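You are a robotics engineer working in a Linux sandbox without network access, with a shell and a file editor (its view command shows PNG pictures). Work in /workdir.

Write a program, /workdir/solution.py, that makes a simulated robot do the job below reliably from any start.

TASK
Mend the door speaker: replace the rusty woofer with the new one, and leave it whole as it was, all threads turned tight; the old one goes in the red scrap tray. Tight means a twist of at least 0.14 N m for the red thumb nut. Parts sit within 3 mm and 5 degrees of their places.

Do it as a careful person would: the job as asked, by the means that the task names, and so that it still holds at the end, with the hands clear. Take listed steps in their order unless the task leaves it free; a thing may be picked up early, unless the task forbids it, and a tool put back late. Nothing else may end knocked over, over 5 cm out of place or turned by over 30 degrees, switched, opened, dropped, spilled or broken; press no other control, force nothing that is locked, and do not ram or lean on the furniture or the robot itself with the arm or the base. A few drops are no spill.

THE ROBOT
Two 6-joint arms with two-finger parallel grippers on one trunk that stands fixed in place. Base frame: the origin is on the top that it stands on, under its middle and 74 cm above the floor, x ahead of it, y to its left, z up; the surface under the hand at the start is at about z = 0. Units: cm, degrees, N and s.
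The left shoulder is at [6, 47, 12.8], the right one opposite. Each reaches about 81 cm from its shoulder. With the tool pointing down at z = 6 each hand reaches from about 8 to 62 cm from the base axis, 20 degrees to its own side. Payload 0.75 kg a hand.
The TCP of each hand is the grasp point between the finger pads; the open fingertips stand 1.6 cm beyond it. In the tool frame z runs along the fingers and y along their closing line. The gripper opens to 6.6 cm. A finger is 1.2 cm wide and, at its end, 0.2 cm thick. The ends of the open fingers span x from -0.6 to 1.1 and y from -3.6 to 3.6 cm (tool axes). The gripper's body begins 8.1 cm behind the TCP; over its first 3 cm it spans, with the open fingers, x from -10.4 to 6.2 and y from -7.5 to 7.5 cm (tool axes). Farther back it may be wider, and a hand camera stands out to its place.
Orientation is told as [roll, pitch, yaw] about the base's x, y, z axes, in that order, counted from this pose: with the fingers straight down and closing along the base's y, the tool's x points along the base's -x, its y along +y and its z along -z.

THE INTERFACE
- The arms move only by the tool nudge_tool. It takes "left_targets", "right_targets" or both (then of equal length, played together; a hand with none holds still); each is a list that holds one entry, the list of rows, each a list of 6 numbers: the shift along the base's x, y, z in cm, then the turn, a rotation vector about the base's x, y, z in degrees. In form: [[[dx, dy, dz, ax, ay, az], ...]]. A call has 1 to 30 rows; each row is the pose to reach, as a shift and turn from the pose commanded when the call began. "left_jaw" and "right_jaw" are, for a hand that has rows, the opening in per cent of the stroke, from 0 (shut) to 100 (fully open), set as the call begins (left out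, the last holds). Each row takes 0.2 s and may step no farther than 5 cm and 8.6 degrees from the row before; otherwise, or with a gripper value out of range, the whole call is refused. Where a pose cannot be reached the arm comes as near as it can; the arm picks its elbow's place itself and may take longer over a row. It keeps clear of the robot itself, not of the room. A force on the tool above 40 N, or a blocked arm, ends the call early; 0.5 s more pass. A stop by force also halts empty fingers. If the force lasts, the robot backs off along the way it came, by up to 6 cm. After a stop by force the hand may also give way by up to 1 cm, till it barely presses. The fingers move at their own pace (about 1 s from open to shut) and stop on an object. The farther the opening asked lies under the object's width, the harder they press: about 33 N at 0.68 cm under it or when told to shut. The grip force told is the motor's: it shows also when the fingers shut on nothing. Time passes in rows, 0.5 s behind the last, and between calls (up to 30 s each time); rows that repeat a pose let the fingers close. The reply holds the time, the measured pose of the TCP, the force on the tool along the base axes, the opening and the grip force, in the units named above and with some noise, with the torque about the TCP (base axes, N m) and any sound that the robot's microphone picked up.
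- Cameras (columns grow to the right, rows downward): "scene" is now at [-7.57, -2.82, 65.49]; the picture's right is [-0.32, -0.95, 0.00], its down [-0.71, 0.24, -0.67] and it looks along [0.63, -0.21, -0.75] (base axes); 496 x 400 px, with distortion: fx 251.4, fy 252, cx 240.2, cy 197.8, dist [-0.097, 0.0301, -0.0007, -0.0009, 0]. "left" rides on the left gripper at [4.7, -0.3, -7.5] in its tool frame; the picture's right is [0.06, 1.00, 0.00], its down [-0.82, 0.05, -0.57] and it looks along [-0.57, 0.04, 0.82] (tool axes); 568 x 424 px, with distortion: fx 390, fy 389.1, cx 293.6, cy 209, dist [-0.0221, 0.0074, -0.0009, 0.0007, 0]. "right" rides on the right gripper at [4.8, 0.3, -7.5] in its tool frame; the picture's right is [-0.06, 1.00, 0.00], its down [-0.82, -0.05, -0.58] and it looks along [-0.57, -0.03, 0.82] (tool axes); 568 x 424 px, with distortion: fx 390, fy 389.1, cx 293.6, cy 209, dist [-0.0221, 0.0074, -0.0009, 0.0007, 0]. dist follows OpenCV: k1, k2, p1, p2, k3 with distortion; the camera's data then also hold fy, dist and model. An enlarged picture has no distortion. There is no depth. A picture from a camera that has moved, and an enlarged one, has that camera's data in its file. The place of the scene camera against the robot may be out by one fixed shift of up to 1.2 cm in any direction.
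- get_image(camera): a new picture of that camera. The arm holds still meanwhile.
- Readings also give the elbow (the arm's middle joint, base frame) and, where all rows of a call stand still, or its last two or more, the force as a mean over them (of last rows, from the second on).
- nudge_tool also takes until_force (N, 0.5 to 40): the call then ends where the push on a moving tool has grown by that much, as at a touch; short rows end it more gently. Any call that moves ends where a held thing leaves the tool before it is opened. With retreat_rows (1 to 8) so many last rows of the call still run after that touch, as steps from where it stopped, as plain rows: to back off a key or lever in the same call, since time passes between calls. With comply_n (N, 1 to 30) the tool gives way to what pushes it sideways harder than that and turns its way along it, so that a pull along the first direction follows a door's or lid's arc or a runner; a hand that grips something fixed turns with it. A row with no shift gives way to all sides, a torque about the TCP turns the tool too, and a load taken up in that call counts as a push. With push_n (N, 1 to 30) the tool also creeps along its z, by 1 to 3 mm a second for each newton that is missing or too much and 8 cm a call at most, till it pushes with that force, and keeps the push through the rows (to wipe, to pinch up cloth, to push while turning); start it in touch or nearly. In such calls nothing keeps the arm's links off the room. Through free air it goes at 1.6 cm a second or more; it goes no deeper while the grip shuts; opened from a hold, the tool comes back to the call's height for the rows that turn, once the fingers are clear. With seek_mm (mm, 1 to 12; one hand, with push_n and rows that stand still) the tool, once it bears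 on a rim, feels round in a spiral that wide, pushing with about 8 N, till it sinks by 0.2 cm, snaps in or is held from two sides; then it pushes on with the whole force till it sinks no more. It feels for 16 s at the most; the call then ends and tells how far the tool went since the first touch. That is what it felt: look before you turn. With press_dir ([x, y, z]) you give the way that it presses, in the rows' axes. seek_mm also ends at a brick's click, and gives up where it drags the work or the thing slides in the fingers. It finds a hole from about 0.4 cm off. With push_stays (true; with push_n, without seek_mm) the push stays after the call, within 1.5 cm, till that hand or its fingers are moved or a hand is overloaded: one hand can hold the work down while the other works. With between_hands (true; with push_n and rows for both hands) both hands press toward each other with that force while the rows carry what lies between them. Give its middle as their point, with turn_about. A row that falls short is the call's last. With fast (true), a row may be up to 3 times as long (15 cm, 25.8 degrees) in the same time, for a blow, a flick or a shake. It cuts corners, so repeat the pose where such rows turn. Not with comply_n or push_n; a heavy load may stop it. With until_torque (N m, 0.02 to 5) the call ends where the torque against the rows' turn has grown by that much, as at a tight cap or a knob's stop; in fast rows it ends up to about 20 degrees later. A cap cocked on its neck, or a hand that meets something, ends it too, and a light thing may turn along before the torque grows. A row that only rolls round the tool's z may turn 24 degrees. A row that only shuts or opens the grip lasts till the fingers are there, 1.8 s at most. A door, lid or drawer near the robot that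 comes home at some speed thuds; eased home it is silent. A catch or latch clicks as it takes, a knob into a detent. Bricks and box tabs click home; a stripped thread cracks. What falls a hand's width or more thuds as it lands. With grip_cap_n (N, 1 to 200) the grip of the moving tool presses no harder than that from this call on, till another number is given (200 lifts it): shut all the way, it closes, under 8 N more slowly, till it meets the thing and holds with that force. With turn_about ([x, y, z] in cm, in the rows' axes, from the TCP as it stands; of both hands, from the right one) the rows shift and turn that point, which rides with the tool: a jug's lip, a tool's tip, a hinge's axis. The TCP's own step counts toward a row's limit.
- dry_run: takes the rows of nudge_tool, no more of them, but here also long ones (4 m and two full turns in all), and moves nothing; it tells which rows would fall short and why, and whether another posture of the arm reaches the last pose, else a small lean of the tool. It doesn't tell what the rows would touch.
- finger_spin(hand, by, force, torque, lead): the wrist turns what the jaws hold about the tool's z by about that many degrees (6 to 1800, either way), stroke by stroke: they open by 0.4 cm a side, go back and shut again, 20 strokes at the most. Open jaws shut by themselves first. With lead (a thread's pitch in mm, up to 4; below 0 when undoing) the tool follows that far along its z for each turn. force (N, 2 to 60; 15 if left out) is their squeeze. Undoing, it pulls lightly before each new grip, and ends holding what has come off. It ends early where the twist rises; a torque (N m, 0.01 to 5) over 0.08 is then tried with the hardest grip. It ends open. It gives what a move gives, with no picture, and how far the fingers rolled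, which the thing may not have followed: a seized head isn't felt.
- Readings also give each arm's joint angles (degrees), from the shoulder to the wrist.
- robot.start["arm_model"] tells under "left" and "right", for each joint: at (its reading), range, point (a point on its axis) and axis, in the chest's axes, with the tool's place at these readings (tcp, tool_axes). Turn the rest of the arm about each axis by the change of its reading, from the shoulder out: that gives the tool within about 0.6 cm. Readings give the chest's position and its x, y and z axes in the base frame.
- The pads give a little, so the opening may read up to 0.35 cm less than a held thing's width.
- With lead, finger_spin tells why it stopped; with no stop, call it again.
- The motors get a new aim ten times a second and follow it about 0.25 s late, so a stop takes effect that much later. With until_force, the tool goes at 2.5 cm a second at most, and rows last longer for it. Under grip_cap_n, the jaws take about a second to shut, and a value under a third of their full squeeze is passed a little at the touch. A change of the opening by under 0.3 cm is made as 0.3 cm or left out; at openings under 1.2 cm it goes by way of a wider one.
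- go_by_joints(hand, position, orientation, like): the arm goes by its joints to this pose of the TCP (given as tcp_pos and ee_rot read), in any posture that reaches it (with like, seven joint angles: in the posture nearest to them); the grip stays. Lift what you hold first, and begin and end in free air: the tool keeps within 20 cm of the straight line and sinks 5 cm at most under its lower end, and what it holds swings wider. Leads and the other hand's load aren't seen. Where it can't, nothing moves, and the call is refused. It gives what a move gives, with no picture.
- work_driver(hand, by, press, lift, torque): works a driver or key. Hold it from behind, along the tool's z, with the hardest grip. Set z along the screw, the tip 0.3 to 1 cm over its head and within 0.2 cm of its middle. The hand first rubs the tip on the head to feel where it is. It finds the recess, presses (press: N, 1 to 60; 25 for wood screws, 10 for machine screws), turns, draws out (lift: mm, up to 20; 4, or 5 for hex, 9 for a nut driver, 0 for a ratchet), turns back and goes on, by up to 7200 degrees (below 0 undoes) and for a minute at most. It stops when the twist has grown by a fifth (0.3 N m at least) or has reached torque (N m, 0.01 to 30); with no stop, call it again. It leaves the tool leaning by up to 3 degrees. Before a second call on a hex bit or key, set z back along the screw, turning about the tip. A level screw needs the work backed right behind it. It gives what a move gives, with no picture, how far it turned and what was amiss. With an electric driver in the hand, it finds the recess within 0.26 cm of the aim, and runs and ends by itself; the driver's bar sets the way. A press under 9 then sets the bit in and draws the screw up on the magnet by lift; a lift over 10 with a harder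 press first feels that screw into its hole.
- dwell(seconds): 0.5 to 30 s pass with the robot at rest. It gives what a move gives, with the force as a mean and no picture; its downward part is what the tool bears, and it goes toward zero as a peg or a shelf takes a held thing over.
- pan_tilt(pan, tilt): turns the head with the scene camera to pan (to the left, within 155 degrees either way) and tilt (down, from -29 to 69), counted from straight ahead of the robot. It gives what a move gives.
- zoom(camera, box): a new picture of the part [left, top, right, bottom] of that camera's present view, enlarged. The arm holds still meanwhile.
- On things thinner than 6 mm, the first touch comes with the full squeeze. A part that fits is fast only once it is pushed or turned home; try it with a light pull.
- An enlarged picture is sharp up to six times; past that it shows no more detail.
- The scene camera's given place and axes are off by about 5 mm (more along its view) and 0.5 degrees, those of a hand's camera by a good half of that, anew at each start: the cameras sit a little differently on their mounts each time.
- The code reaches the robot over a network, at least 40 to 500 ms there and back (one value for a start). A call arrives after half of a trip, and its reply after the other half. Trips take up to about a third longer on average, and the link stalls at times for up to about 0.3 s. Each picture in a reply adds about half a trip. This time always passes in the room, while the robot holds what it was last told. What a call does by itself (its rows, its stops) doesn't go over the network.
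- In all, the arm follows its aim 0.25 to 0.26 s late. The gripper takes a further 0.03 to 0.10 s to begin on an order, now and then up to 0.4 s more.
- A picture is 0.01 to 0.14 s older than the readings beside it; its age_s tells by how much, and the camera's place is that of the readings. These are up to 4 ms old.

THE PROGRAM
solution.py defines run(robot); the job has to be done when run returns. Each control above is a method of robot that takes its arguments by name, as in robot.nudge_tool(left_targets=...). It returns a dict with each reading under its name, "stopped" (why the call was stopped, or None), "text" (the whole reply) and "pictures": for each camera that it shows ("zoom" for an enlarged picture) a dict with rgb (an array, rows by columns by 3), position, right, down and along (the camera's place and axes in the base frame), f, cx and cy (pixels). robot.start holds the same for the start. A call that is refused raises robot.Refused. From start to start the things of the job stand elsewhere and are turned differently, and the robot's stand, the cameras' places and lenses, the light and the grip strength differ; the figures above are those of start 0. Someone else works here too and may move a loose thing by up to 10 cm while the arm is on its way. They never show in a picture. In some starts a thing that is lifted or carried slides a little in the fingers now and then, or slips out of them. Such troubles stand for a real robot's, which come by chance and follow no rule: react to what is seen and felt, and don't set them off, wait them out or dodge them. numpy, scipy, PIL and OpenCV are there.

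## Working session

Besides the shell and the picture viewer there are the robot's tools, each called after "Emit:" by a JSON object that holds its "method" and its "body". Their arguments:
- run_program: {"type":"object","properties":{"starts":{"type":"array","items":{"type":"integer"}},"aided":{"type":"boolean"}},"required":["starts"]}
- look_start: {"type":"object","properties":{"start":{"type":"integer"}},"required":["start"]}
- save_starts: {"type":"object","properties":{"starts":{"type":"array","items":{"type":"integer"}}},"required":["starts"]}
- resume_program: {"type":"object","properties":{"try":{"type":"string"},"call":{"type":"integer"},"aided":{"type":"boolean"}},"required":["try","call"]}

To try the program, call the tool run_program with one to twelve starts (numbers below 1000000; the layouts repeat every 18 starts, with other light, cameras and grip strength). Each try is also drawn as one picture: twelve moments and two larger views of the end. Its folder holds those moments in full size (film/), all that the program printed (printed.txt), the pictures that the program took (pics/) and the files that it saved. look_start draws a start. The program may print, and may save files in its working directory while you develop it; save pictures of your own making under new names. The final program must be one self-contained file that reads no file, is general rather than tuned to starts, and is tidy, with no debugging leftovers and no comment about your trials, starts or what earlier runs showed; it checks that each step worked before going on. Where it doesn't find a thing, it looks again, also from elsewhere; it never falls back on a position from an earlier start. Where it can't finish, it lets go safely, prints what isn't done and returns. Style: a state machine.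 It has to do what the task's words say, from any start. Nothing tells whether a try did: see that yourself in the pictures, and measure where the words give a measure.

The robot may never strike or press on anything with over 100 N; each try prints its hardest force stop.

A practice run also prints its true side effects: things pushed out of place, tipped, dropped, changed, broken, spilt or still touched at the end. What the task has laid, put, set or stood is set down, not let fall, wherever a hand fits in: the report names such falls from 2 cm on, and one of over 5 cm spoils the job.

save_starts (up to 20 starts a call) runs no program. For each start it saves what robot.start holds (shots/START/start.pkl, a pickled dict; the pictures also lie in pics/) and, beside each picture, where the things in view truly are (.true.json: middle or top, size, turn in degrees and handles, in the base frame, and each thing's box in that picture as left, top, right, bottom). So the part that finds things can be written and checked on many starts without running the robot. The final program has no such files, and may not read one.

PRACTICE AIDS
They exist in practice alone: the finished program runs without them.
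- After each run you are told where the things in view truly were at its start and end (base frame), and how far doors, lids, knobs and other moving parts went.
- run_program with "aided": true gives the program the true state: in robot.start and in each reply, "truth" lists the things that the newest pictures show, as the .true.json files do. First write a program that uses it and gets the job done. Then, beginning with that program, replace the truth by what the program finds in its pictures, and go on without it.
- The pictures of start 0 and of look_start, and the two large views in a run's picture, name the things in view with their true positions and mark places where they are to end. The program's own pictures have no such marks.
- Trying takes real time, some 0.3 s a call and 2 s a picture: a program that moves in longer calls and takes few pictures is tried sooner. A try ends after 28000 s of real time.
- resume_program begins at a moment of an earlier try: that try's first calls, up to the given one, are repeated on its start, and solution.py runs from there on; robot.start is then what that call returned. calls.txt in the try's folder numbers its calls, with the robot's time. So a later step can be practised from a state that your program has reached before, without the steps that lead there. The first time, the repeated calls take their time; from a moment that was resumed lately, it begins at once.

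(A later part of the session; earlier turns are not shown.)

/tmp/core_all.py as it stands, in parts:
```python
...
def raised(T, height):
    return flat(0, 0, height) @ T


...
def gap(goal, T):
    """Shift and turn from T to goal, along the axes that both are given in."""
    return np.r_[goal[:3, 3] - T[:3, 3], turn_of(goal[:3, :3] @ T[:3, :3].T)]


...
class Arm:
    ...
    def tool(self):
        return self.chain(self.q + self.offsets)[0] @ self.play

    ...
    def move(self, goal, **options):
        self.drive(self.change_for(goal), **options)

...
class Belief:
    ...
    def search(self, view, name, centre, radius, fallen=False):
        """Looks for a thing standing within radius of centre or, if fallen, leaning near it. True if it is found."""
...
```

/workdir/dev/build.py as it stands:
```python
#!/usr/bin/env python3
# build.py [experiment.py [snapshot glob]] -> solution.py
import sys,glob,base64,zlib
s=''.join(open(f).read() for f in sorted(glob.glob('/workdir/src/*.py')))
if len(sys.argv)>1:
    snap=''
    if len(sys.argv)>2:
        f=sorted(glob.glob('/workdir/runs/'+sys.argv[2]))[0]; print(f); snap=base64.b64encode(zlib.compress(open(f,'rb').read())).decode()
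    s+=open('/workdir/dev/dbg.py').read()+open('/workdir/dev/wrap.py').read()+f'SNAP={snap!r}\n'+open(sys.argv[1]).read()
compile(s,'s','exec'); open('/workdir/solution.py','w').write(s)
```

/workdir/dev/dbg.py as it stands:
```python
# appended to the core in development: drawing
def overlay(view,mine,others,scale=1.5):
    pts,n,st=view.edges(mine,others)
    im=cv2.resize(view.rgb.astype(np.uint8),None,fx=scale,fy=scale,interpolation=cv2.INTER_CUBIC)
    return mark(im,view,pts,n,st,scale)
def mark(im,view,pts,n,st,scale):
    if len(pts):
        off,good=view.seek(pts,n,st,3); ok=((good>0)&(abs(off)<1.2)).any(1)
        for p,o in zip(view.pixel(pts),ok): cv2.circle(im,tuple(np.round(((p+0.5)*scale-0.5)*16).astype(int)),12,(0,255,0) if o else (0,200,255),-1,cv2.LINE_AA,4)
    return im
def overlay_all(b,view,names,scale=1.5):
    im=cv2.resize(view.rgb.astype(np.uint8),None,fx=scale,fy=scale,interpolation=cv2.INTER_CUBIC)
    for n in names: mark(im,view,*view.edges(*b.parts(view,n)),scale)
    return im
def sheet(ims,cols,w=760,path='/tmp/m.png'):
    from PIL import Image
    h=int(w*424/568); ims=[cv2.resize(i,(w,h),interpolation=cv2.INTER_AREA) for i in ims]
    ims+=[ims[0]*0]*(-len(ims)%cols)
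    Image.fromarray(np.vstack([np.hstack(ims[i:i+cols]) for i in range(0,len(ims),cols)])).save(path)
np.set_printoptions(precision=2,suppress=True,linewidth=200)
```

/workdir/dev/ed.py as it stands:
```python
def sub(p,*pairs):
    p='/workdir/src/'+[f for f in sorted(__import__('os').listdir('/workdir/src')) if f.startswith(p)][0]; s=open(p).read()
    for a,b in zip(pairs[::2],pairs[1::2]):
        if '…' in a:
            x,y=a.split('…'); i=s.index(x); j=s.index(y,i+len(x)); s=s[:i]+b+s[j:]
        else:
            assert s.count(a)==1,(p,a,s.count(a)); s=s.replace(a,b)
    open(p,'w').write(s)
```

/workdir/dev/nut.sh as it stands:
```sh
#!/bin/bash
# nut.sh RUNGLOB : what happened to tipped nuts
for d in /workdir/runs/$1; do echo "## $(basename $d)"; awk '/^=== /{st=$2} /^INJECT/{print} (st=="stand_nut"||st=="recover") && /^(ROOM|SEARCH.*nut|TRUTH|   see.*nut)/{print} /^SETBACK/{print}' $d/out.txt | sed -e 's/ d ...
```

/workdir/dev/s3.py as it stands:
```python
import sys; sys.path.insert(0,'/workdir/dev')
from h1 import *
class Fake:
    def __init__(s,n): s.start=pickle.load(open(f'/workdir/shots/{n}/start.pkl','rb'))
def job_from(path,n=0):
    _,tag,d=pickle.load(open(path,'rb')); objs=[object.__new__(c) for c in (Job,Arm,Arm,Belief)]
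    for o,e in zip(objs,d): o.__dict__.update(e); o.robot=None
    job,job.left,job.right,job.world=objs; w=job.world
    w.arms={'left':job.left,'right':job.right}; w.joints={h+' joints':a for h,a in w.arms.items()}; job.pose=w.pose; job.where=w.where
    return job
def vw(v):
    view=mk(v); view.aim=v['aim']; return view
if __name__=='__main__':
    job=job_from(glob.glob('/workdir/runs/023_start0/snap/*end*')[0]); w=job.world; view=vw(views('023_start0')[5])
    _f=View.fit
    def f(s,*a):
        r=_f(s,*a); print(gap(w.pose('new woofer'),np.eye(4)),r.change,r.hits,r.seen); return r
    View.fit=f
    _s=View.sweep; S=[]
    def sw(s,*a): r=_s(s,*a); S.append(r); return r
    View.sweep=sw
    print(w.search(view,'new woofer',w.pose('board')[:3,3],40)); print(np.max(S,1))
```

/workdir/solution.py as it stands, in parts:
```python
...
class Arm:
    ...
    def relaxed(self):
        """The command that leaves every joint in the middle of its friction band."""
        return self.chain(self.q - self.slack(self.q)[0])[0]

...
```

Emit:
{"method": "run_program", "body": {"starts": [78,79,80,81,82,83,84,85,86,87], "aided": true}}

```text
start 78: the program ran to its end; ended at 592 s after 312 calls; force stops 0; side effects: none; picture: runs/037_start78/film.png
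truly, at the start (base frame, cm): new woofer middle [37.5, 7.2, 3.6], turned 41.0 degrees; grey splash cover middle [33.8, -14.8, 8.1], turned -90.0 degrees; scrap top [37.8, -39.1, 1.6], turned -90.0 degrees; red scrap tray middle [37.8, -39.1, 2.6], turned -90.0 degrees; green work shorts middle [33.2, 33.1, 3.4], its own corners (two of the hem, then the upper outer ends) [[32.2, 28.5, 0.1], [45.1, 29.4, 0.1], [45.0, 39.8, 0.5], [30.2, 42.4, 0.2]], the middle of its top edge [40.8, 35.1, 0.1], 18% lying open; speaker baffle middle [33.8, -14.8, 3.5], turned -90.0 degrees; green work board middle [35.8, -14.8, 0.6], turned -90.0 degrees; speaker leaflet middle [61.2, -20.2, 13.3], turned -90.0 degrees
truly, at the end (base frame, cm): new woofer middle [14.9, 0.6, 2.4], turned 90.0 degrees; red thumb nut middle [30.6, -2.4, 2.5], turned 107.0 degrees; red thumb nut middle [28.8, -22.3, 5.6], turned 7.0 degrees; grey splash cover middle [13.3, -20.9, 3.8], turned -91.0 degrees; rusty woofer middle [38.1, -39.3, 4.0], turned -90.0 degrees; scrap top [37.8, -39.1, 1.6], turned -90.0 degrees; green work shorts middle [33.2, 33.1, 3.4], its own corners (two of the hem, then the upper outer ends) [[32.2, 28.5, 0.1], [45.1, 29.4, 0.1], [45.0, 39.8, 0.5], [30.2, 42.4, 0.2]], the middle of its top edge [40.8, 35.1, 0.1], 18% lying open; red scrap tray middle [37.8, -39.1, 2.6], turned -90.0 degrees; speaker baffle middle [33.5, -15.5, 3.5], turned -90.0 degrees; green work board middle [35.8, -14.8, 0.6], turned -90.0 degrees; speaker leaflet middle [61.2, -20.2, 13.3], turned -90.0 degrees
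Setback in park_cover: stopped in row 3 (right hand): the held thing left the tool; the commanded pose is now the measured one
Setback in scrap: the left nut is not where it was
Setback in stand_nut: row 1 steps farther than a row can; nothing moved
Setback in stand_nut: the hand has no room
Setback in stand_nut: the hand has no room
Setback in stand_nut: the hand has no room
Setback in stand_nut: the hand has no room
Setback in stand_nut: the hand has no room
Setback in stand_nut: the hand has no room
Not done: new woofer on the baffle, right nut tight, left nut tight, cover back on

start 79: the program ran to its end; ended at 906 s after 561 calls; force stops 0; side effects: none; picture: runs/037_start79/film.png
truly, at the start (base frame, cm): new woofer middle [36.5, 17.8, 3.6], turned 114.0 degrees; grey splash cover middle [33.8, -9.8, 8.1], turned -90.0 degrees; scrap top [37.8, -34.1, 1.6], turned -90.0 degrees; speaker baffle middle [33.8, -9.8, 3.5], turned -90.0 degrees; green work board middle [35.8, -9.8, 0.6], turned -90.0 degrees; red scrap tray middle [37.8, -34.1, 2.6], turned -90.0 degrees; speaker leaflet middle [61.9, -7.2, 13.3], turned -91.0 degrees; green work shorts middle [33.2, 38.1, 3.4], its own corners (two of the hem, then the upper outer ends) [[32.2, 33.5, 0.1], [45.1, 34.4, 0.1], [45.0, 44.9, 0.5], [30.2, 47.4, 0.2]], the middle of its top edge [40.8, 40.1, 0.1], 18% lying open
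truly, at the end (base frame, cm): new woofer middle [33.4, -10.3, 6.7], turned -90.0 degrees; grey splash cover middle [33.4, -10.2, 8.1], turned -90.0 degrees; rusty woofer middle [38.1, -34.2, 4.0], turned -90.0 degrees; scrap top [37.8, -34.1, 1.6], turned -90.0 degrees; green work shorts middle [33.2, 38.1, 3.4], its own corners (two of the hem, then the upper outer ends) [[32.2, 33.5, 0.1], [45.1, 34.4, 0.1], [45.0, 44.9, 0.5], [30.2, 47.4, 0.2]], the middle of its top edge [40.8, 40.1, 0.1], 18% lying open; red scrap tray middle [37.8, -34.1, 2.6], turned -90.0 degrees; speaker baffle middle [33.4, -10.2, 3.5], turned -90.0 degrees; green work board middle [35.8, -9.8, 0.6], turned -90.0 degrees
Setback in scrap: the left nut is not where it was
The speaker is mended.

start 80: the program ran to its end; ended at 1184 s after 627 calls; force stops 0; side effects: none; picture: runs/037_start80/film.png
truly, at the start (base frame, cm): new woofer middle [31.6, 10.1, 3.6], turned 19.0 degrees; grey splash cover middle [33.8, -9.8, 8.1], turned -90.0 degrees; scrap top [37.8, -34.1, 1.6], turned -90.0 degrees; green work shorts middle [33.2, 38.1, 3.4], its own corners (two of the hem, then the upper outer ends) [[32.2, 33.5, 0.1], [45.1, 34.4, 0.1], [45.0, 44.9, 0.5], [30.2, 47.4, 0.2]], the middle of its top edge [40.8, 40.1, 0.1], 18% lying open; red scrap tray middle [37.8, -34.1, 2.6], turned -90.0 degrees; speaker baffle middle [33.8, -9.8, 3.5], turned -90.0 degrees; green work board middle [35.8, -9.8, 0.6], turned -90.0 degrees; speaker leaflet middle [62.6, -8.6, 13.3], turned -88.0 degrees
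truly, at the end (base frame, cm): grey splash cover middle [32.7, -10.8, 8.1], turned -92.0 degrees; rusty woofer middle [38.3, -34.3, 4.0], turned -91.0 degrees; scrap top [37.8, -34.1, 1.6], turned -90.0 degrees; green work shorts middle [33.2, 38.1, 3.4], its own corners (two of the hem, then the upper outer ends) [[32.2, 33.5, 0.1], [45.1, 34.4, 0.1], [45.0, 44.9, 0.5], [30.2, 47.4, 0.2]], the middle of its top edge [40.8, 40.1, 0.1], 18% lying open; red scrap tray middle [37.8, -34.1, 2.6], turned -90.0 degrees; speaker baffle middle [32.7, -10.8, 3.5], turned -93.0 degrees; green work board middle [35.8, -9.8, 0.6], turned -90.0 degrees
Setback in scrap: the right nut is not where it was
The speaker is mended.

start 81: the program ran to its end; ended at 924 s after 596 calls; force stops 0; side effects: none; picture: runs/037_start81/film.png
truly, at the start (base frame, cm): new woofer middle [38.4, 10.8, 3.6], turned 36.0 degrees; grey splash cover middle [33.8, -14.8, 8.1], turned -90.0 degrees; scrap top [37.8, -39.1, 1.6], turned -90.0 degrees; red scrap tray middle [37.8, -39.1, 2.6], turned -90.0 degrees; green work shorts middle [33.2, 33.1, 3.4], its own corners (two of the hem, then the upper outer ends) [[32.2, 28.5, 0.1], [45.1, 29.4, 0.1], [45.0, 39.8, 0.5], [30.2, 42.4, 0.2]], the middle of its top edge [40.8, 35.1, 0.1], 18% lying open; speaker baffle middle [33.8, -14.8, 3.5], turned -90.0 degrees; green work board middle [35.8, -14.8, 0.6], turned -90.0 degrees; speaker leaflet middle [63.0, -13.8, 13.3], turned -90.0 degrees
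truly, at the end (base frame, cm): new woofer middle [33.4, -14.9, 6.7], turned -89.0 degrees; grey splash cover middle [33.4, -15.0, 8.1], turned -90.0 degrees; rusty woofer middle [37.8, -39.2, 4.0], turned -90.0 degrees; scrap top [37.8, -39.1, 1.6], turned -90.0 degrees; green work shorts middle [33.2, 33.1, 3.4], its own corners (two of the hem, then the upper outer ends) [[32.2, 28.5, 0.1], [45.1, 29.4, 0.1], [45.0, 39.8, 0.5], [30.2, 42.4, 0.2]], the middle of its top edge [40.8, 35.1, 0.1], 18% lying open; red scrap tray middle [37.8, -39.1, 2.6], turned -90.0 degrees; speaker baffle middle [33.4, -15.0, 3.5], turned -89.0 degrees; green work board middle [35.8, -14.8, 0.6], turned -90.0 degrees
Setback in scrap: the right nut is not where it was
The speaker is mended.

start 82: the program ran to its end; ended at 936 s after 596 calls; force stops 0; side effects: none; picture: runs/037_start82/film.png
truly, at the start (base frame, cm): new woofer middle [39.4, 12.3, 3.6], turned 81.0 degrees; grey splash cover middle [33.8, -14.8, 8.1], turned -90.0 degrees; scrap top [37.8, -39.1, 1.6], turned -90.0 degrees; speaker baffle middle [33.8, -14.8, 3.5], turned -90.0 degrees; green work board middle [35.8, -14.8, 0.6], turned -90.0 degrees; red scrap tray middle [37.8, -39.1, 2.6], turned -90.0 degrees; green work shorts middle [33.2, 33.1, 3.4], its own corners (two of the hem, then the upper outer ends) [[32.2, 28.5, 0.1], [45.1, 29.4, 0.1], [45.0, 39.8, 0.5], [30.2, 42.4, 0.2]], the middle of its top edge [40.8, 35.1, 0.1], 18% lying open; speaker leaflet middle [62.3, -9.7, 13.3], turned -88.0 degrees
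truly, at the end (base frame, cm): new woofer middle [33.4, -15.2, 6.7], turned -90.0 degrees; grey splash cover middle [33.4, -15.2, 8.1], turned -91.0 degrees; rusty woofer middle [38.1, -39.3, 4.0], turned -90.0 degrees; scrap top [37.8, -39.1, 1.6], turned -90.0 degrees; green work shorts middle [33.2, 33.1, 3.4], its own corners (two of the hem, then the upper outer ends) [[32.2, 28.5, 0.1], [45.1, 29.4, 0.1], [45.0, 39.8, 0.5], [30.2, 42.4, 0.2]], the middle of its top edge [40.8, 35.1, 0.1], 18% lying open; red scrap tray middle [37.8, -39.1, 2.6], turned -90.0 degrees; speaker baffle middle [33.4, -15.2, 3.5], turned -91.0 degrees; green work board middle [35.8, -14.8, 0.6], turned -90.0 degrees
Setback in scrap: the left nut is not where it was
Setback in close: the cover is not where it was
The speaker is mended.

start 83: the program ran to its end; ended at 489 s after 312 calls; force stops 0; side effects: none; picture: runs/037_start83/film.png
truly, at the start (base frame, cm): new woofer middle [35.4, 10.4, 3.6], turned -63.0 degrees; grey splash cover middle [33.8, -14.8, 8.1], turned -90.0 degrees; scrap top [37.8, -39.1, 1.6], turned -90.0 degrees; speaker baffle middle [33.8, -14.8, 3.5], turned -90.0 degrees; green work board middle [35.8, -14.8, 0.6], turned -90.0 degrees; red scrap tray middle [37.8, -39.1, 2.6], turned -90.0 degrees; green work shorts middle [33.2, 33.1, 3.4], its own corners (two of the hem, then the upper outer ends) [[32.2, 28.5, 0.1], [45.1, 29.4, 0.1], [45.0, 39.9, 0.5], [30.2, 42.4, 0.2]], the middle of its top edge [40.8, 35.1, 0.1], 18% lying open; speaker leaflet middle [62.6, -16.6, 13.3], turned -89.0 degrees
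truly, at the end (base frame, cm): new woofer middle [14.5, 0.0, 2.4], turned -89.0 degrees; red thumb nut middle [38.6, -8.2, 5.6], turned 4.0 degrees; red thumb nut middle [22.5, -19.6, 2.5], turned 136.0 degrees; grey splash cover middle [13.9, -21.1, 3.8], turned -91.0 degrees; rusty woofer middle [38.3, -39.3, 4.0], turned -91.0 degrees; scrap top [37.8, -39.1, 1.6], turned -90.0 degrees; green work shorts middle [33.2, 33.1, 3.4], its own corners (two of the hem, then the upper outer ends) [[32.2, 28.5, 0.1], [45.1, 29.4, 0.1], [45.0, 39.9, 0.5], [30.2, 42.4, 0.2]], the middle of its top edge [40.8, 35.1, 0.1], 18% lying open; red scrap tray middle [37.8, -39.1, 2.6], turned -90.0 degrees; speaker baffle middle [33.6, -15.0, 3.5], turned -91.0 degrees; green work board middle [35.8, -14.8, 0.6], turned -90.0 degrees
Setback in scrap: the right nut is not where it was
Setback in stand_nut: the hand has no room
Setback in stand_nut: the hand has no room
Setback in stand_nut: the hand has no room
Setback in stand_nut: the hand has no room
Setback in stand_nut: the hand has no room
Setback in stand_nut: the hand has no room
Setback in stand_nut: the hand has no room
Not done: new woofer on the baffle, right nut tight, left nut tight, cover back on

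start 84: the program ran to its end; ended at 1069 s after 582 calls; force stops 1, the hardest at 45 N; side effects: none; picture: runs/037_start84/film.png
truly, at the start (base frame, cm): new woofer middle [33.4, 6.0, 3.6], turned 26.0 degrees; grey splash cover middle [28.8, -14.8, 8.1], turned -90.0 degrees; scrap top [32.8, -39.1, 1.6], turned -90.0 degrees; green work shorts middle [28.2, 33.1, 3.4], its own corners (two of the hem, then the upper outer ends) [[27.2, 28.5, 0.1], [40.1, 29.4, 0.1], [40.0, 39.9, 0.5], [25.2, 42.4, 0.2]], the middle of its top edge [35.8, 35.1, 0.1], 18% lying open; red scrap tray middle [32.8, -39.1, 2.6], turned -90.0 degrees; speaker baffle middle [28.8, -14.8, 3.5], turned -90.0 degrees; green work board middle [30.8, -14.8, 0.6], turned -90.0 degrees
truly, at the end (base frame, cm): new woofer middle [28.8, -14.8, 6.7], turned -90.0 degrees; grey splash cover middle [28.8, -14.8, 8.1], turned -90.0 degrees; rusty woofer middle [33.1, -39.1, 4.0], turned -90.0 degrees; scrap top [32.8, -39.1, 1.6], turned -90.0 degrees; green work shorts middle [28.2, 33.1, 3.4], its own corners (two of the hem, then the upper outer ends) [[27.2, 28.5, 0.1], [40.1, 29.4, 0.1], [40.0, 39.9, 0.5], [25.2, 42.4, 0.2]], the middle of its top edge [35.8, 35.1, 0.1], 18% lying open; red scrap tray middle [32.8, -39.1, 2.6], turned -90.0 degrees; speaker baffle middle [28.8, -14.8, 3.5], turned -90.0 degrees; green work board middle [30.8, -14.8, 0.6], turned -90.0 degrees; speaker leaflet middle [56.8, -14.9, 13.3], turned -90.0 degrees
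Setback in scrap: the right nut is not where it was
Setback in stand_nut: stopped in row 3 (right hand): the force on the tool passed its limit at 45 N (the readings are from after the stop); the commanded pose is now the measured one
The speaker is mended.

start 85: the program ran to its end; ended at 1060 s after 587 calls; force stops 0; side effects: none; picture: runs/037_start85/film.png
truly, at the start (base frame, cm): new woofer middle [37.7, 13.9, 3.6], turned -150.0 degrees; grey splash cover middle [33.8, -9.8, 8.1], turned -90.0 degrees; scrap top [37.8, -34.1, 1.6], turned -90.0 degrees; speaker baffle middle [33.8, -9.8, 3.5], turned -90.0 degrees; red scrap tray middle [37.8, -34.1, 2.6], turned -90.0 degrees; green work board middle [35.8, -9.8, 0.6], turned -90.0 degrees; speaker leaflet middle [62.4, -13.2, 13.3], turned -91.0 degrees; green work shorts middle [33.2, 38.1, 3.4], its own corners (two of the hem, then the upper outer ends) [[32.2, 33.5, 0.1], [45.1, 34.4, 0.1], [45.0, 44.8, 0.5], [30.2, 47.4, 0.2]], the middle of its top edge [40.8, 40.1, 0.1], 18% lying open
truly, at the end (base frame, cm): new woofer middle [33.5, -9.9, 6.7], turned -90.0 degrees; grey splash cover middle [33.6, -9.8, 8.1], turned -90.0 degrees; rusty woofer middle [38.0, -34.1, 4.0], turned -90.0 degrees; scrap top [37.8, -34.1, 1.6], turned -90.0 degrees; green work shorts middle [33.2, 38.1, 3.4], its own corners (two of the hem, then the upper outer ends) [[32.2, 33.5, 0.1], [45.1, 34.4, 0.1], [45.0, 44.8, 0.5], [30.2, 47.4, 0.2]], the middle of its top edge [40.8, 40.1, 0.1], 18% lying open; red scrap tray middle [37.8, -34.1, 2.6], turned -90.0 degrees; speaker baffle middle [33.6, -9.8, 3.5], turned -90.0 degrees; green work board middle [35.8, -9.8, 0.6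], turned -90.0 degrees
Setback in scrap: the left nut is not where it was
Setback in stand_nut: the left nut is not where it was
Setback in stand_nut: the left nut is not where it was
The speaker is mended.

start 86: the program ran to its end; ended at 554 s after 337 calls; force stops 0; side effects: none; picture: runs/037_start86/film.png
truly, at the start (base frame, cm): new woofer middle [36.2, 12.5, 3.6], turned -171.0 degrees; grey splash cover middle [28.8, -14.8, 8.1], turned -90.0 degrees; scrap top [32.8, -39.1, 1.6], turned -90.0 degrees; red scrap tray middle [32.8, -39.1, 2.6], turned -90.0 degrees; green work shorts middle [28.2, 33.1, 3.4], its own corners (two of the hem, then the upper outer ends) [[27.2, 28.5, 0.1], [40.1, 29.4, 0.1], [40.0, 39.8, 0.5], [25.2, 42.4, 0.2]], the middle of its top edge [35.8, 35.1, 0.1], 18% lying open; speaker baffle middle [28.8, -14.8, 3.5], turned -90.0 degrees; green work board middle [30.8, -14.8, 0.6], turned -90.0 degrees; speaker leaflet middle [56.9, -10.4, 13.3], turned -91.0 degrees
truly, at the end (base frame, cm): new woofer middle [23.5, 5.3, 3.6], turned -90.0 degrees; red thumb nut middle [33.6, -8.1, 5.6], turned 9.0 degrees; red thumb nut middle [16.6, -21.8, 2.2], turned -177.0 degrees; grey splash cover middle [8.6, -19.8, 3.8], turned 90.0 degrees; rusty woofer middle [32.9, -39.2, 4.0], turned -113.0 degrees; scrap top [32.7, -39.1, 1.6], turned -90.0 degrees; green work shorts middle [28.2, 33.1, 3.4], its own corners (two of the hem, then the upper outer ends) [[27.2, 28.5, 0.1], [40.1, 29.4, 0.1], [40.0, 39.8, 0.5], [25.2, 42.4, 0.2]], the middle of its top edge [35.8, 35.1, 0.1], 18% lying open; red scrap tray middle [32.7, -39.1, 2.6], turned -90.0 degrees; speaker baffle middle [28.7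, -14.9, 3.5], turned -90.0 degrees; green work board middle [30.8, -14.8, 0.6], turned -90.0 degrees
Setback in scrap: stopped in row 12 (right hand): the held thing left the tool; the commanded pose is now the measured one
Setback in scrap: the rusty woofer is not where it was
Setback in scrap: the right nut is not where it was
Setback in stand_nut: the hand has no room
Setback in stand_nut: the hand has no room
Setback in stand_nut: the hand has no room
Setback in stand_nut: the hand has no room
Setback in stand_nut: the hand has no room
Setback in stand_nut: the hand has no room
Setback in stand_nut: the hand has no room
Not done: new woofer on the baffle, right nut tight, left nut tight, cover back on

start 87: the program ran to its end; ended at 884 s after 526 calls; force stops 0; side effects: none; picture: runs/037_start87/film.png
truly, at the start (base frame, cm): new woofer middle [35.6, 6.3, 3.6], turned -150.0 degrees; grey splash cover middle [28.8, -14.8, 8.1], turned -90.0 degrees; scrap top [32.8, -39.1, 1.6], turned -90.0 degrees; speaker baffle middle [28.8, -14.8, 3.5], turned -90.0 degrees; green work board middle [30.8, -14.8, 0.6], turned -90.0 degrees; speaker leaflet middle [57.4, -14.4, 13.3], turned -88.0 degrees; red scrap tray middle [32.8, -39.1, 2.6], turned -90.0 degrees; green work shorts middle [28.2, 33.1, 3.4], its own corners (two of the hem, then the upper outer ends) [[27.2, 28.5, 0.1], [40.1, 29.4, 0.1], [40.0, 39.9, 0.5], [25.2, 42.4, 0.2]], the middle of its top edge [35.8, 35.1, 0.1], 18% lying open
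truly, at the end (base frame, cm): new woofer middle [28.5, -15.2, 6.7], turned -92.0 degrees; grey splash cover middle [28.4, -15.2, 8.1], turned -92.0 degrees; rusty woofer middle [33.1, -39.2, 4.0], turned -91.0 degrees; scrap top [32.8, -39.1, 1.6], turned -90.0 degrees; green work shorts middle [28.2, 33.1, 3.4], its own corners (two of the hem, then the upper outer ends) [[27.2, 28.5, 0.1], [40.1, 29.4, 0.1], [40.0, 39.9, 0.5], [25.2, 42.4, 0.2]], the middle of its top edge [35.8, 35.1, 0.1], 18% lying open; red scrap tray middle [32.8, -39.1, 2.6], turned -90.0 degrees; speaker baffle middle [28.4, -15.2, 3.5], turned -92.0 degrees; green work board middle [30.8, -14.8, 0.6], turned -90.0 degrees
Setback in scrap: the right nut is not where it was
The speaker is mended.
```

```bash
cd /workdir; for s in 78 84 85; do N=16 W=150 dev/nut.sh "037_start$s"; done; grep -n -B8 "^REFUSED" runs/037_start78/out.txt | sed 's/  */ /g' | cut -c1-230 | head -14;  grep -n -B8 "passed its limit" runs/037_start84/out.txt | sed 's/  */ /g' | cut -c1-230 | head -12
```

```text
## 037_start78
SETBACK park_cover Trouble('stopped in row 3 (right hand): the held thing left the tool; the commanded pose is now the measured one') call 89
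TRUTH [([33.7, -8.4, 5.8], 0), ([33.5, -22.0, 5.8], 0)]
INJECT left nut [-9.97 0.83 3.88] 30 call 225
SETBACK scrap Lost('the left nut ') call 261
SEARCH 267 scene left nut True [ 30.01 -2.34 3.57 -126.42 -126.41 1.87]
TRUTH [([30.2, -2.5, 2.5], 180), ([28.7, -22.0, 5.6], 0)]
ROOM side_grip [29.2, -2.3, 2.4] lean 23 own 155 room 0.2 lee 38
 see 274 right left nut: ok 70/74 -> [ 30.06 -2.38 3.35 179.93 0.07 -0.13]
 see 276 right left nut: ok 66/68 -> [ 30.04 -2.38 3.38 179.95 0.7 -0.25]
SETBACK stand_nut Refused('row 1 steps farther than a row can; nothing moved') call 287
TRUTH [([30.6, -2.4, 2.5], 180), ([28.8, -22.3, 5.6], 0)]
SETBACK stand_nut Trouble('the hand has no room') call 296
TRUTH [([30.6, -2.4, 2.5], 180), ([28.8, -22.3, 5.6], 0)]
SETBACK stand_nut Trouble('the hand has no room') call 299
TRUTH [([30.6, -2.4, 2.5], 180), ([28.8, -22.3, 5.6], 0)]
SETBACK stand_nut Trouble('the hand has no room') call 302
## 037_start84
INJECT right nut [ 5.66 -3.99 3.86] 30 call 160
SETBACK scrap Lost('the right nut ') call 264
SEARCH 270 scene right nut True [ 24.29 -20.76 5.72 20.73 95.88 -57.58]
TRUTH [([33.6, -8.0, 5.6], 0), ([26.0, -21.6, 5.4], 90)]
ROOM side_grip [25.9, -22.6, 6.6] lean 47 own 45 room 1.6 lee 43
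 see 275 right right nut: ok 64/85 62/85 -> [ 24.36 -20.7 5.35 39.53 84.58 -39.13]
 see 277 right right nut: ok 56/77 56/78 -> [ 24.38 -20.69 5.37 39.6 84.64 -39.11]
SETBACK stand_nut Trouble('stopped in row 3 (right hand): the force on the tool passed its limit at 45 N (the readings are from after the stop); the c
TRUTH [([33.7, -7.8, 5.6], 0), ([26.2, -21.4, 5.4], 90)]
ROOM side_grip [25.9, -22.5, 6.3] lean 46 own 45 room 1.3 lee 44
 see 290 right right nut: ok 65/90 64/88 -> [ 24.53 -20.52 5.23 36.85 83.69 -37.28]
 see 293 right right nut: ok 55/84 56/84 -> [ 24.54 -20.55 5.25 36.67 83.82 -36.9 ]
 see 306 right right nut: ok 43/61 47/60 -> right hand [ -0.74 0.05 2.38 68.44 -2.22 -165.8 ]
ROOM place_for [31.6, -21.8, 6.5] lean 45 own 0 room 1.4 lee 25
 see 310 right right nut: ok 43/63 37/60 -> right hand [ -0.73 0.04 2.36 68.26 -2.07 -165.83]
 see 317 right right nut: ok 77/97 77/97 -> [ 32.77 -21.68 4.29 -0. -0. -0.22]
## 037_start85
INJECT left nut [-9.94 -3.32 3.8 ] 38 call 237
SETBACK scrap Lost('the left nut ') call 279
SEARCH 285 scene left nut True [ 30.31 -0.09 4.93 46.61 2.9 -88.26]
TRUTH [([29.7, -0.6, 5.6], 43), ([29.1, -16.8, 5.6], 0)]
ROOM side_grip [29.5, -1.0, 7.4] lean 17 own 25 room 3.0 lee 39
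 see 290 right left nut: ok 56/79 56/79 -> [ 30.38 -0.1 4.91 47.88 21.79 -125.29]
 see 292 right left nut: ok 46/76 46/76 -> [ 30.38 -0.11 4.93 47.76 21.71 -125.33]
 see 299 right left nut: NO 29/56 30/56 -> right hand [ -0.42 0.02 2.88 39.05 0.04 -175.23]
 see 301 scene left nut: NO 0/0 -> right hand [ -0.42 0.02 2.88 39.05 0.04 -175.23]
SETBACK stand_nut Lost('the left nut ') call 301
 see 303 right left nut: ok 39/60 40/61 -> right hand [ -0.23 -0.04 2.88 30.21 1.44 -176.08]
TRUTH [([29.8, -0.6, 9.9], 43), ([29.1, -16.8, 5.6], 0)]
 see 310 right left nut: ok 39/61 34/59 -> right hand [ -0.22 -0.04 2.9 29.29 1.06 -176.25]
ROOM place_for [38.5, -16.0, 7.3] lean 19 own 0 room 2.4 lee 33
 see 314 right left nut: ok 36/60 31/56 -> right hand [ -0.22 -0.04 2.9 29.34 1.16 -176.22]
 see 321 right left nut: NO 38/76 38/76 -> [ 38.79 -16.55 4.48 0. 0. -74.4 ]
402- 283 t557.3 nudge_ r {'rows': 4, 'to': [0.23, -0.07, 0.01, -0.17, -0.45, -0.14]} p [29.15, -2.29, 3.63] [-1.6, 24.4, 178.5] F [-10.8, 6.4, 23.4] Tz -0.31 w 3.04 0.0 
403- miss [-0.54 0.72 1.4 1.93 -0.58 0.78] dq [-0.83 1.63 0. -0.11 0.35 0.13] e [ 0.83 -1.62 0.02 -0.03 -0.36 0.23]
404- 284 t558.8 nudge_ r {'rows': 4, 'to': [0.05, -0.05, -0.07, -0.19, 0.05, 0.21]} p [29.16, -2.29, 3.63] [-1.6, 24.4, 178.5] F [-13.9, -3.5, 21.0] Tz -0.09 w 3.04 0.0 
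405- miss [-0.53 0.72 1.4 1.91 -0.56 0.8 ] dq [-0.83 1.62 0. 0.02 0.34 -0.19] e [ 0.82 -1.61 -0.01 -0.01 -0.34 0.18]
406- 285 t560.4 nudge_ r {'rows': 4, 'to': [0.06, -0.05, -0.07, -0.15, 0.05, 0.07]} p [29.19, -2.32, 3.62] [-1.4, 24.4, 178.5] F [-10.7, 1.9, 22.8] Tz -0.14 w 3.04 0.0 
407- miss [-0.5 0.69 1.39 1.73 -0.56 0.72] dq [-0.82 1.62 -0. 0.02 0.35 -0.18] e [ 0.8 -1.53 -0.14 -0.01 -0.11 0.14]
408- 286 t562.0 nudge_ r {'rows': 2, 'to': [0.0, 0.0, 0.0, 0.0, 0.0, 0.0], 'right_jaw': 0.0} p [29.38, -2.93, 3.59] [0.1, 24.4, 178.4] F [-13.7, -5.3, 28.5] Tz -0.15 w 1.4 33.4 
409- 287 t563.4 nudge_ r {'rows': 2, 'to': [0.0, 0.0, 0.0, 0.0, 0.0, 0.0], 'right_jaw': 48.484848484848484} p [29.34, -2.29, 3.6] [-1.6, 24.4, 178.4] F [-8.8, 4.2, 22.5] Tz -0.34 w 3.04 0.0 
410:REFUSED nudge_tool row 1 steps farther than a row can; nothing moved
391- 274 t545.8 nudge_ r {'rows': 4, 'to': [0.23, -0.1, -3.3, -0.05, -0.15, -0.21], 'right_jaw': 48.484848484848484} p [29.44, -24.95, 10.32] [-1.2, -48.6, 125.9] F [2.5, 0.3, 4.0] Tz 0.22 w 3.2 0.0 
392- miss [-0.01 0.07 0.01 0.14 0.17 0.29] dq [-0.04 3.83 2.39 0.82 -4.35 -4.76] e [ 0.08 0.23 -0.21 0.05 0.28 -0.11]
393- see 275 right right nut: ok 64/85 d[ 0.39 0.1 0.02 0.26 -1.56 -0.15] 62/85 d[ 0.41 0.11 -0.01 0.56 -1.77 -0.25] -> [ 24.36 -20.7 5.35 39.53 84.58 -39.13]
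394- 276 t548.2 nudge_ r {'rows': 5, 'to': [-1.18, 1.5, -1.89, -1.77, -0.66, -0.57]} p [28.39, -23.57, 8.32] [-0.7, -46.8, 124.5] F [4.0, 0.2, 3.8] Tz 0.21 w 3.2 0.0 
395- miss [ 0. 0.01 -0.11 -0.04 0.09 -0.33] dq [ 3.5 0.55 2.71 1.17 -5.65 0.33] e [-0.02 0.08 0.19 0.19 -0.29 0.04]
396- see 277 right right nut: ok 56/77 d[-0.02 0.03 0. 0.01 0.08 -0. ] 56/78 d[-0.03 0.04 -0. 0.08 0.11 0.2 ] -> [ 24.38 -20.69 5.37 39.6 84.64 -39.11]
397- 278 t550.7 nudge_ r {'rows': 5, 'to': [-1.04, 1.31, -1.57, 0.05, -0.17, 0.42]} p [27.83, -22.76, 7.38] [-1.6, -46.8, 125.3] F [6.6, -15.2, 21.8] Tz 0.09 w 3.06 0.1 
398- miss [ 0.48 -0.5 0.63 0.43 -0.51 -0.05] dq [ 2.9 1.52 1.81 2.24 -3.68 -1.29] e [-1.25 -0.74 -0.52 -0.62 1.16 -0.18]
399: 279 t552.3 nudge_ r {'rows': 3, 'to': [-0.38, 0.25, -0.57, -0.38, 0.88, -0.58]} p [27.78, -22.79, 7.39] [-1.8, -46.7, 124.6] F [-3.6, -3.5, 2.2] Tz -0.2 w 3.13 0.0 stopped in row 3 (right hand): the force on the tool passed i
400: > stops so far: 1, the hardest at 45 N | stopped in row 3 (right hand): the force on the tool passed its limit at 45 N (the readings are from after the stop); the commanded pose is now the measured one
401:SETBACK stand_nut Trouble('stopped in row 3 (right hand): the force on the tool passed its limit at 45 N (the readings are from after the stop); the commanded pose is now the measured one') call 279
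```

```bash
cd /workdir; cat > /tmp/t.py <<'E'
import sys; sys.path.insert(0,'/workdir/dev')
from s3 import *
job=job_from('/workdir/runs/037_start78/snap/287_recover.pkl'); r=job.right
print(r.q, gap(r.command,r.read), r.vague, r.heading)
class R:
    def nudge_tool(s,**k): print(np.array(k['right_targets'][0])); raise SystemExit
r.robot=R(); r.move(raised(r.tool(),5))
E
python3 /tmp/t.py; sed -n 394,401p runs/037_start78/out.txt | sed 's/  */ /g' | cut -c1-200
python3 - <<'E'
import re,glob,numpy as np
# force at short (settle-like) drives in normal runs
F=[]
for f in glob.glob('/workdir/runs/03[04]_start*/out.txt'):
    L=open(f).read().split('\n'); st=''
    for a,b in zip(L,L[1:]):
        if a.startswith('==='): st=a.split()[1]
        if b.strip().startswith('miss') and 'nudge' in a:
            m=re.search(r' F (\[.*?\])',a); F.append((np.linalg.norm(eval(m[1])),st,f[-20:-8],a.split()[0]))
import collections
for st in sorted({x[1] for x in F}):
    v=np.array([x[0] for x in F if x[1]==st]); print(st,len(v),np.percentile(v,[50,95,99,100]).round(1),(v>20).sum(),(v>24).sum())
E
```

```text
[ 71.25  30.33  87.31 -27.7   56.37 -93.2 ] [ 0.71 -1.14 -1.42 -2.72  0.52 -1.  ] [0.01 0.01 0.02 0.03 0.02 0.03] [-1.  1.  1. -1.  1. -1.]
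[[-0.39  1.6   4.95  5.31 -1.63  1.01]
 [-0.65  1.63  6.68  5.32 -1.6   1.3 ]
 [-0.69  1.55  8.4   5.35 -1.51  1.37]
 [-0.2   1.24  9.18  5.36 -1.48  0.76]
 [-0.2   1.24  9.18  5.36 -1.48  0.76]]
 279 t550.9 nudge_ r {'rows': 4, 'to': [-0.0, -0.13, -0.2, -0.16, 0.21, -0.0]} p [29.08, -2.2, 3.61] [-1.5, 24.6, 178.8] F [-10.6, 2.0, 28.6] Tz -0.24 w 3.18 0.6 
 miss [-0.6 0.8 1.39 1.71 -0.68 1. ] dq [-1.03 1.34 0.42 0.14 -0.16 -0.13] e [ 0.99 -1.45 -0.23 -0.16 -0.13 0.13]
 280 t552.5 nudge_ r {'rows': 4, 'to': [-0.0, -0.31, -0.13, -0.7, 0.24, -0.29]} p [29.09, -2.24, 3.61] [-1.6, 24.6, 178.9] F [-7.1, 14.7, 29.5] Tz -0.54 w 3.08 0.0 
 miss [-0.59 0.76 1.39 1.78 -0.68 1.13] dq [-1. 1.44 0.24 0.15 0.1 -0.14] e [ 0.95 -1.58 0. -0.17 -0.35 0.05]
 281 t554.1 nudge_ r {'rows': 4, 'to': [0.11, 0.04, 0.12, -0.03, 0.01, -0.23]} p [29.1, -2.26, 3.62] [-1.5, 24.5, 178.9] F [-9.7, 0.6, 19.6] Tz -0.13 w 3.04 0.1 
 miss [-0.59 0.75 1.4 1.7 -0.58 1.08] dq [-0.95 1.57 0. 0.18 0.36 -0.07] e [ 0.91 -1.55 -0.09 -0.04 -0.21 -0.07]
 282 t555.7 nudge_ r {'rows': 4, 'to': [0.06, -0.07, -0.07, -0.06, 0.06, -0.42]} p [29.12, -2.28, 3.63] [-1.5, 24.3, 178.8] F [-9.4, 4.6, 23.1] Tz -0.19 w 3.04 0.0 
 miss [-0.57 0.73 1.41 1.79 -0.42 1.01] dq [-0.92 1.6 0. 0.1 0.33 0.01] e [ 0.82 -1.6 -0.08 0.17 -0.25 -0.19]
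calibrate 144 [13.2 20.9 23.2 24.9] 15 1
close 481 [ 6.9 15.6 17.1 18.1] 0 0
fetch 302 [ 5.7 14.  15.8 16.5] 0 0
give_up 6 [11.4 33.1 37.3 38.3] 1 1
inspect 24 [6.2 7.8 8.1 8.1] 0 0
park_cover 214 [ 7.6 17.4 21.6 24.5] 6 1
park_nut 192 [ 8.2 16.8 20.8 22.7] 3 0
recover 106 [ 6.4 16.3 23.9 26. ] 3 1
scrap 394 [ 6.6 13.4 18.3 21.8] 1 0
seat 575 [ 8.5 16.5 22.  23.9] 13 0
start_nut 670 [ 6.2 15.3 20.3 26.2] 9 2
survey 45 [ 9.  10.4 10.5 10.5] 0 0
tighten 350 [ 5.3 12.1 14.9 18.8] 0 0
uncover 322 [ 6.9 13.8 15.7 17.5] 0 0
undo 714 [ 5.8 11.7 14.6 20.9] 1 0
```

```bash
cd /workdir; grep -l "^REFUSED" runs/0[23]*/out.txt | tr '\n' ' '; python3 - <<'E'
import sys; sys.path.insert(0,'dev')
from ed import sub
sub('d','''        poses += poses[-1:] * rest
''','''        long_step = (norm(gap(poses[0], self.command).reshape(2, 3), axis=1) > (4.5, 8)).any()
        poses = [self.relaxed()] * int(long_step) + poses + poses[-1:] * rest
''')
E
python3 /tmp/t.py; python3 dev/build.py; awk 'length>120' solution.py; wc -l solution.py
cat > dev/lint.py <<'E'
import ast,re,collections
s=open('/workdir/solution.py').read(); t=ast.parse(s)
words=collections.Counter(re.findall(r'[A-Za-z_]\w*',re.sub(r'#.*','',s)))
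for n in ast.walk(t):
    names=[]
    if isinstance(n,(ast.FunctionDef,ast.ClassDef)): names=[n.name]
    if isinstance(n,ast.Name) and isinstance(n.ctx,ast.Store): names=[n.id]
    if isinstance(n,ast.Attribute) and isinstance(n.ctx,ast.Store): names=[n.attr]
    if isinstance(n,ast.alias): names=[n.asname or n.name]
    for x in names:
        if words[x]<2: print('unused',x)
    if isinstance(n,ast.FunctionDef):
        loads={m.id for m in ast.walk(n) if isinstance(m,ast.Name) and isinstance(m.ctx,ast.Load)}
        for x in [a.arg for a in n.args.args]+[m.id for m in ast.walk(n) if isinstance(m,ast.Name) and isinstance(m.ctx,ast.Store)]:
            if x not in loads and x not in('_','self'): print('unused local',n.name,x)
import builtins
defined={m.id for m in ast.walk(t) if isinstance(m,ast.Name) and isinstance(m.ctx,ast.Store)}|{m.name for m in ast.walk(t) if isinstance(m,(ast.FunctionDef,ast.ClassDef,ast.ExceptHandler))}|{m.arg for m in ast.walk(t) if isinstance(m,ast.arg)}|{m.asname or m.name for m in ast.walk(t) if isinstance(m,ast.alias)}|set(dir(builtins))
print('undefined',{m.id for m in ast.walk(t) if isinstance(m,ast.Name)}-defined)
print(re.findall(r'.*(?:truth|open\(|pickle|trial|debug).*',s))
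E
python3 dev/lint.py; diff <(cat src_035/*) solution.py | grep -c '^[<>]'; sed -n '/def grip_on/,/def pinch/p' solution.py
```

```text
runs/028_start2/out.txt runs/036_start73/out.txt runs/037_start78/out.txt [ 71.25  30.33  87.31 -27.7   56.37 -93.2 ] [ 0.71 -1.14 -1.42 -2.72  0.52 -1.  ] [0.01 0.01 0.02 0.03 0.02 0.03] [-1.  1.  1. -1.  1. -1.]
[[-0.55  1.55  2.92  4.47 -1.22  1.05]
 [-0.39  1.6   4.95  5.31 -1.63  1.01]
 [-0.65  1.63  6.68  5.32 -1.6   1.3 ]
 [-0.69  1.55  8.4   5.35 -1.51  1.37]
 [-0.2   1.24  9.18  5.36 -1.48  0.76]
 [-0.2   1.24  9.18  5.36 -1.48  0.76]]
1637 solution.py
unused run
unused local parts into
unused local parts into
undefined set()
[]
153
    def grip_on(self, arm, name, wrist=0):
        """The tool's pose in a thing's frame, with the last joint near wrist; it leans where it must."""
        grip, pose = grip_for(name), self.pose(name)
        if toppled(name, pose):
            return self.side_grip(name)
        off = self.bearing(arm, pose[:3, 3]) - wrist - yaw_of(pose) - grip.yaw
        square = off if name in NUTS else 180 * round(off / 180)
        for lean in (0, 15, -15, 30, -30):
            yaw = off if lean and 'woofer' in name else square
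            tool = flat(0, 0, grip.height, grip.yaw + yaw) @ pitched(-lean) @ DOWN
            if arm.leeway(pose @ tool) > 4:
                return tool
        raise Trouble(f'the {name} is out of reach')

    def scope(self, nut, tool):
        """How much room the right hand and its joints have at this pose; 1 is plenty."""
        room = self.world.room(put(tool, HAND_POINTS), nut)
        return min(1, room / 2, self.right.leeway(tool) / 30) if room > 0 else 0

    def standing(self, nut, grip):
        """The best pose in a free corner of the baffle to stand a nut with this grip, as (scope, pose)."""
        other = next(name for name in NUTS if name != nut)
        poses = [self.pose('baffle') @ flat(*PARKING * (a, b), BAFFLE_TOP, yaw)
                 for a in BOTH for b in BOTH for yaw in HEADINGS]
        return best_of([(self.scope(nut, pose @ grip), pose) for pose in poses
                        if self.world.distance(other, pose[:3, 3]) > 2], 1)[0]

    def side_grip(self, nut):
        """A grip on a toppled nut, if possible one that lets the hand stand it up."""
        scopes = [self.scope(nut, self.pose(nut) @ grip) for grip in SIDE_GRIPS]
        return roomiest([(min(scope, max(self.standing(nut, grip)[0], 0.15)), grip)
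                         for scope, grip in best_of(zip(scopes, SIDE_GRIPS), len(scopes)) if scope])

    def place_for(self, nut):
        """Where to stand the held nut or, if the grip is no good for that, where to lay it down for a better one."""
        grip = inv(self.world.rest[nut])
        choices = [self.standing(nut, grip)]
        if choices[0][0] < 0.15:
            lean = pitched(max(ON_ITS_SIDE, tilt_of(grip @ DOWN) - 35))
            for near in put(self.pose('baffle'), ((-18, -6, 0), (-14, 8, 0), (12, -12, 0))):
                clearing = raised(self.free_spot(nut, 0, near, (self.right,)), -put(lean, CORNERS[nut])[:, 2].min())
                for spot in (clearing @ flat(0, 0, 0, yaw) for yaw in HEADINGS):
                    again = max(self.scope(nut, spot @ pitched(ON_ITS_SIDE) @ better) for better in SIDE_GRIPS[:6:2])
                    choices.append((min(again, self.scope(nut, spot @ lean @ grip)), spot @ lean))
        return roomiest(choices)

    def astray(self, nut):
        """Whether a loose nut does not stand in a corner of the baffle, or a held one lies askew in the fingers."""
        if self.held(self.right) == nut:
            return tilt_of(DOWN @ self.world.rest[nut]) > 12
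        pose = inv(self.pose('baffle')) @ self.pose(nut)
        return self.world.parent[nut] is None and (toppled(nut, pose) or norm(np.abs(pose[:2, 3]) - PARKING) > 1.2)

    def reach_for(self, arm, name, grip, *also):
        """Brings the open fingers round a thing, looking at it on the way down."""
        def above(height):
            return self.pose(name) @ grip @ flat(0, 0, -height)

        self.hop(arm, above(5), jaw=grip_for(name).opening)
        for height, lower in ((5, 2.65), (2.65, 0.25)):
            self.verify(arm, self.world.parent[name] or name, *also)
            if norm(gap(above(height), arm.tool())[:2]) > 0.35:
                arm.settle(above(height), 0.2, 3)
            arm.move(above(lower), speed=5)
        arm.settle(above(0), 0.08)

    def pinch(self, arm, name):
```

```bash
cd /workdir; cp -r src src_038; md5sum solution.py
```

```text
5c647b2e70c65441551b95607763c681  solution.py
```

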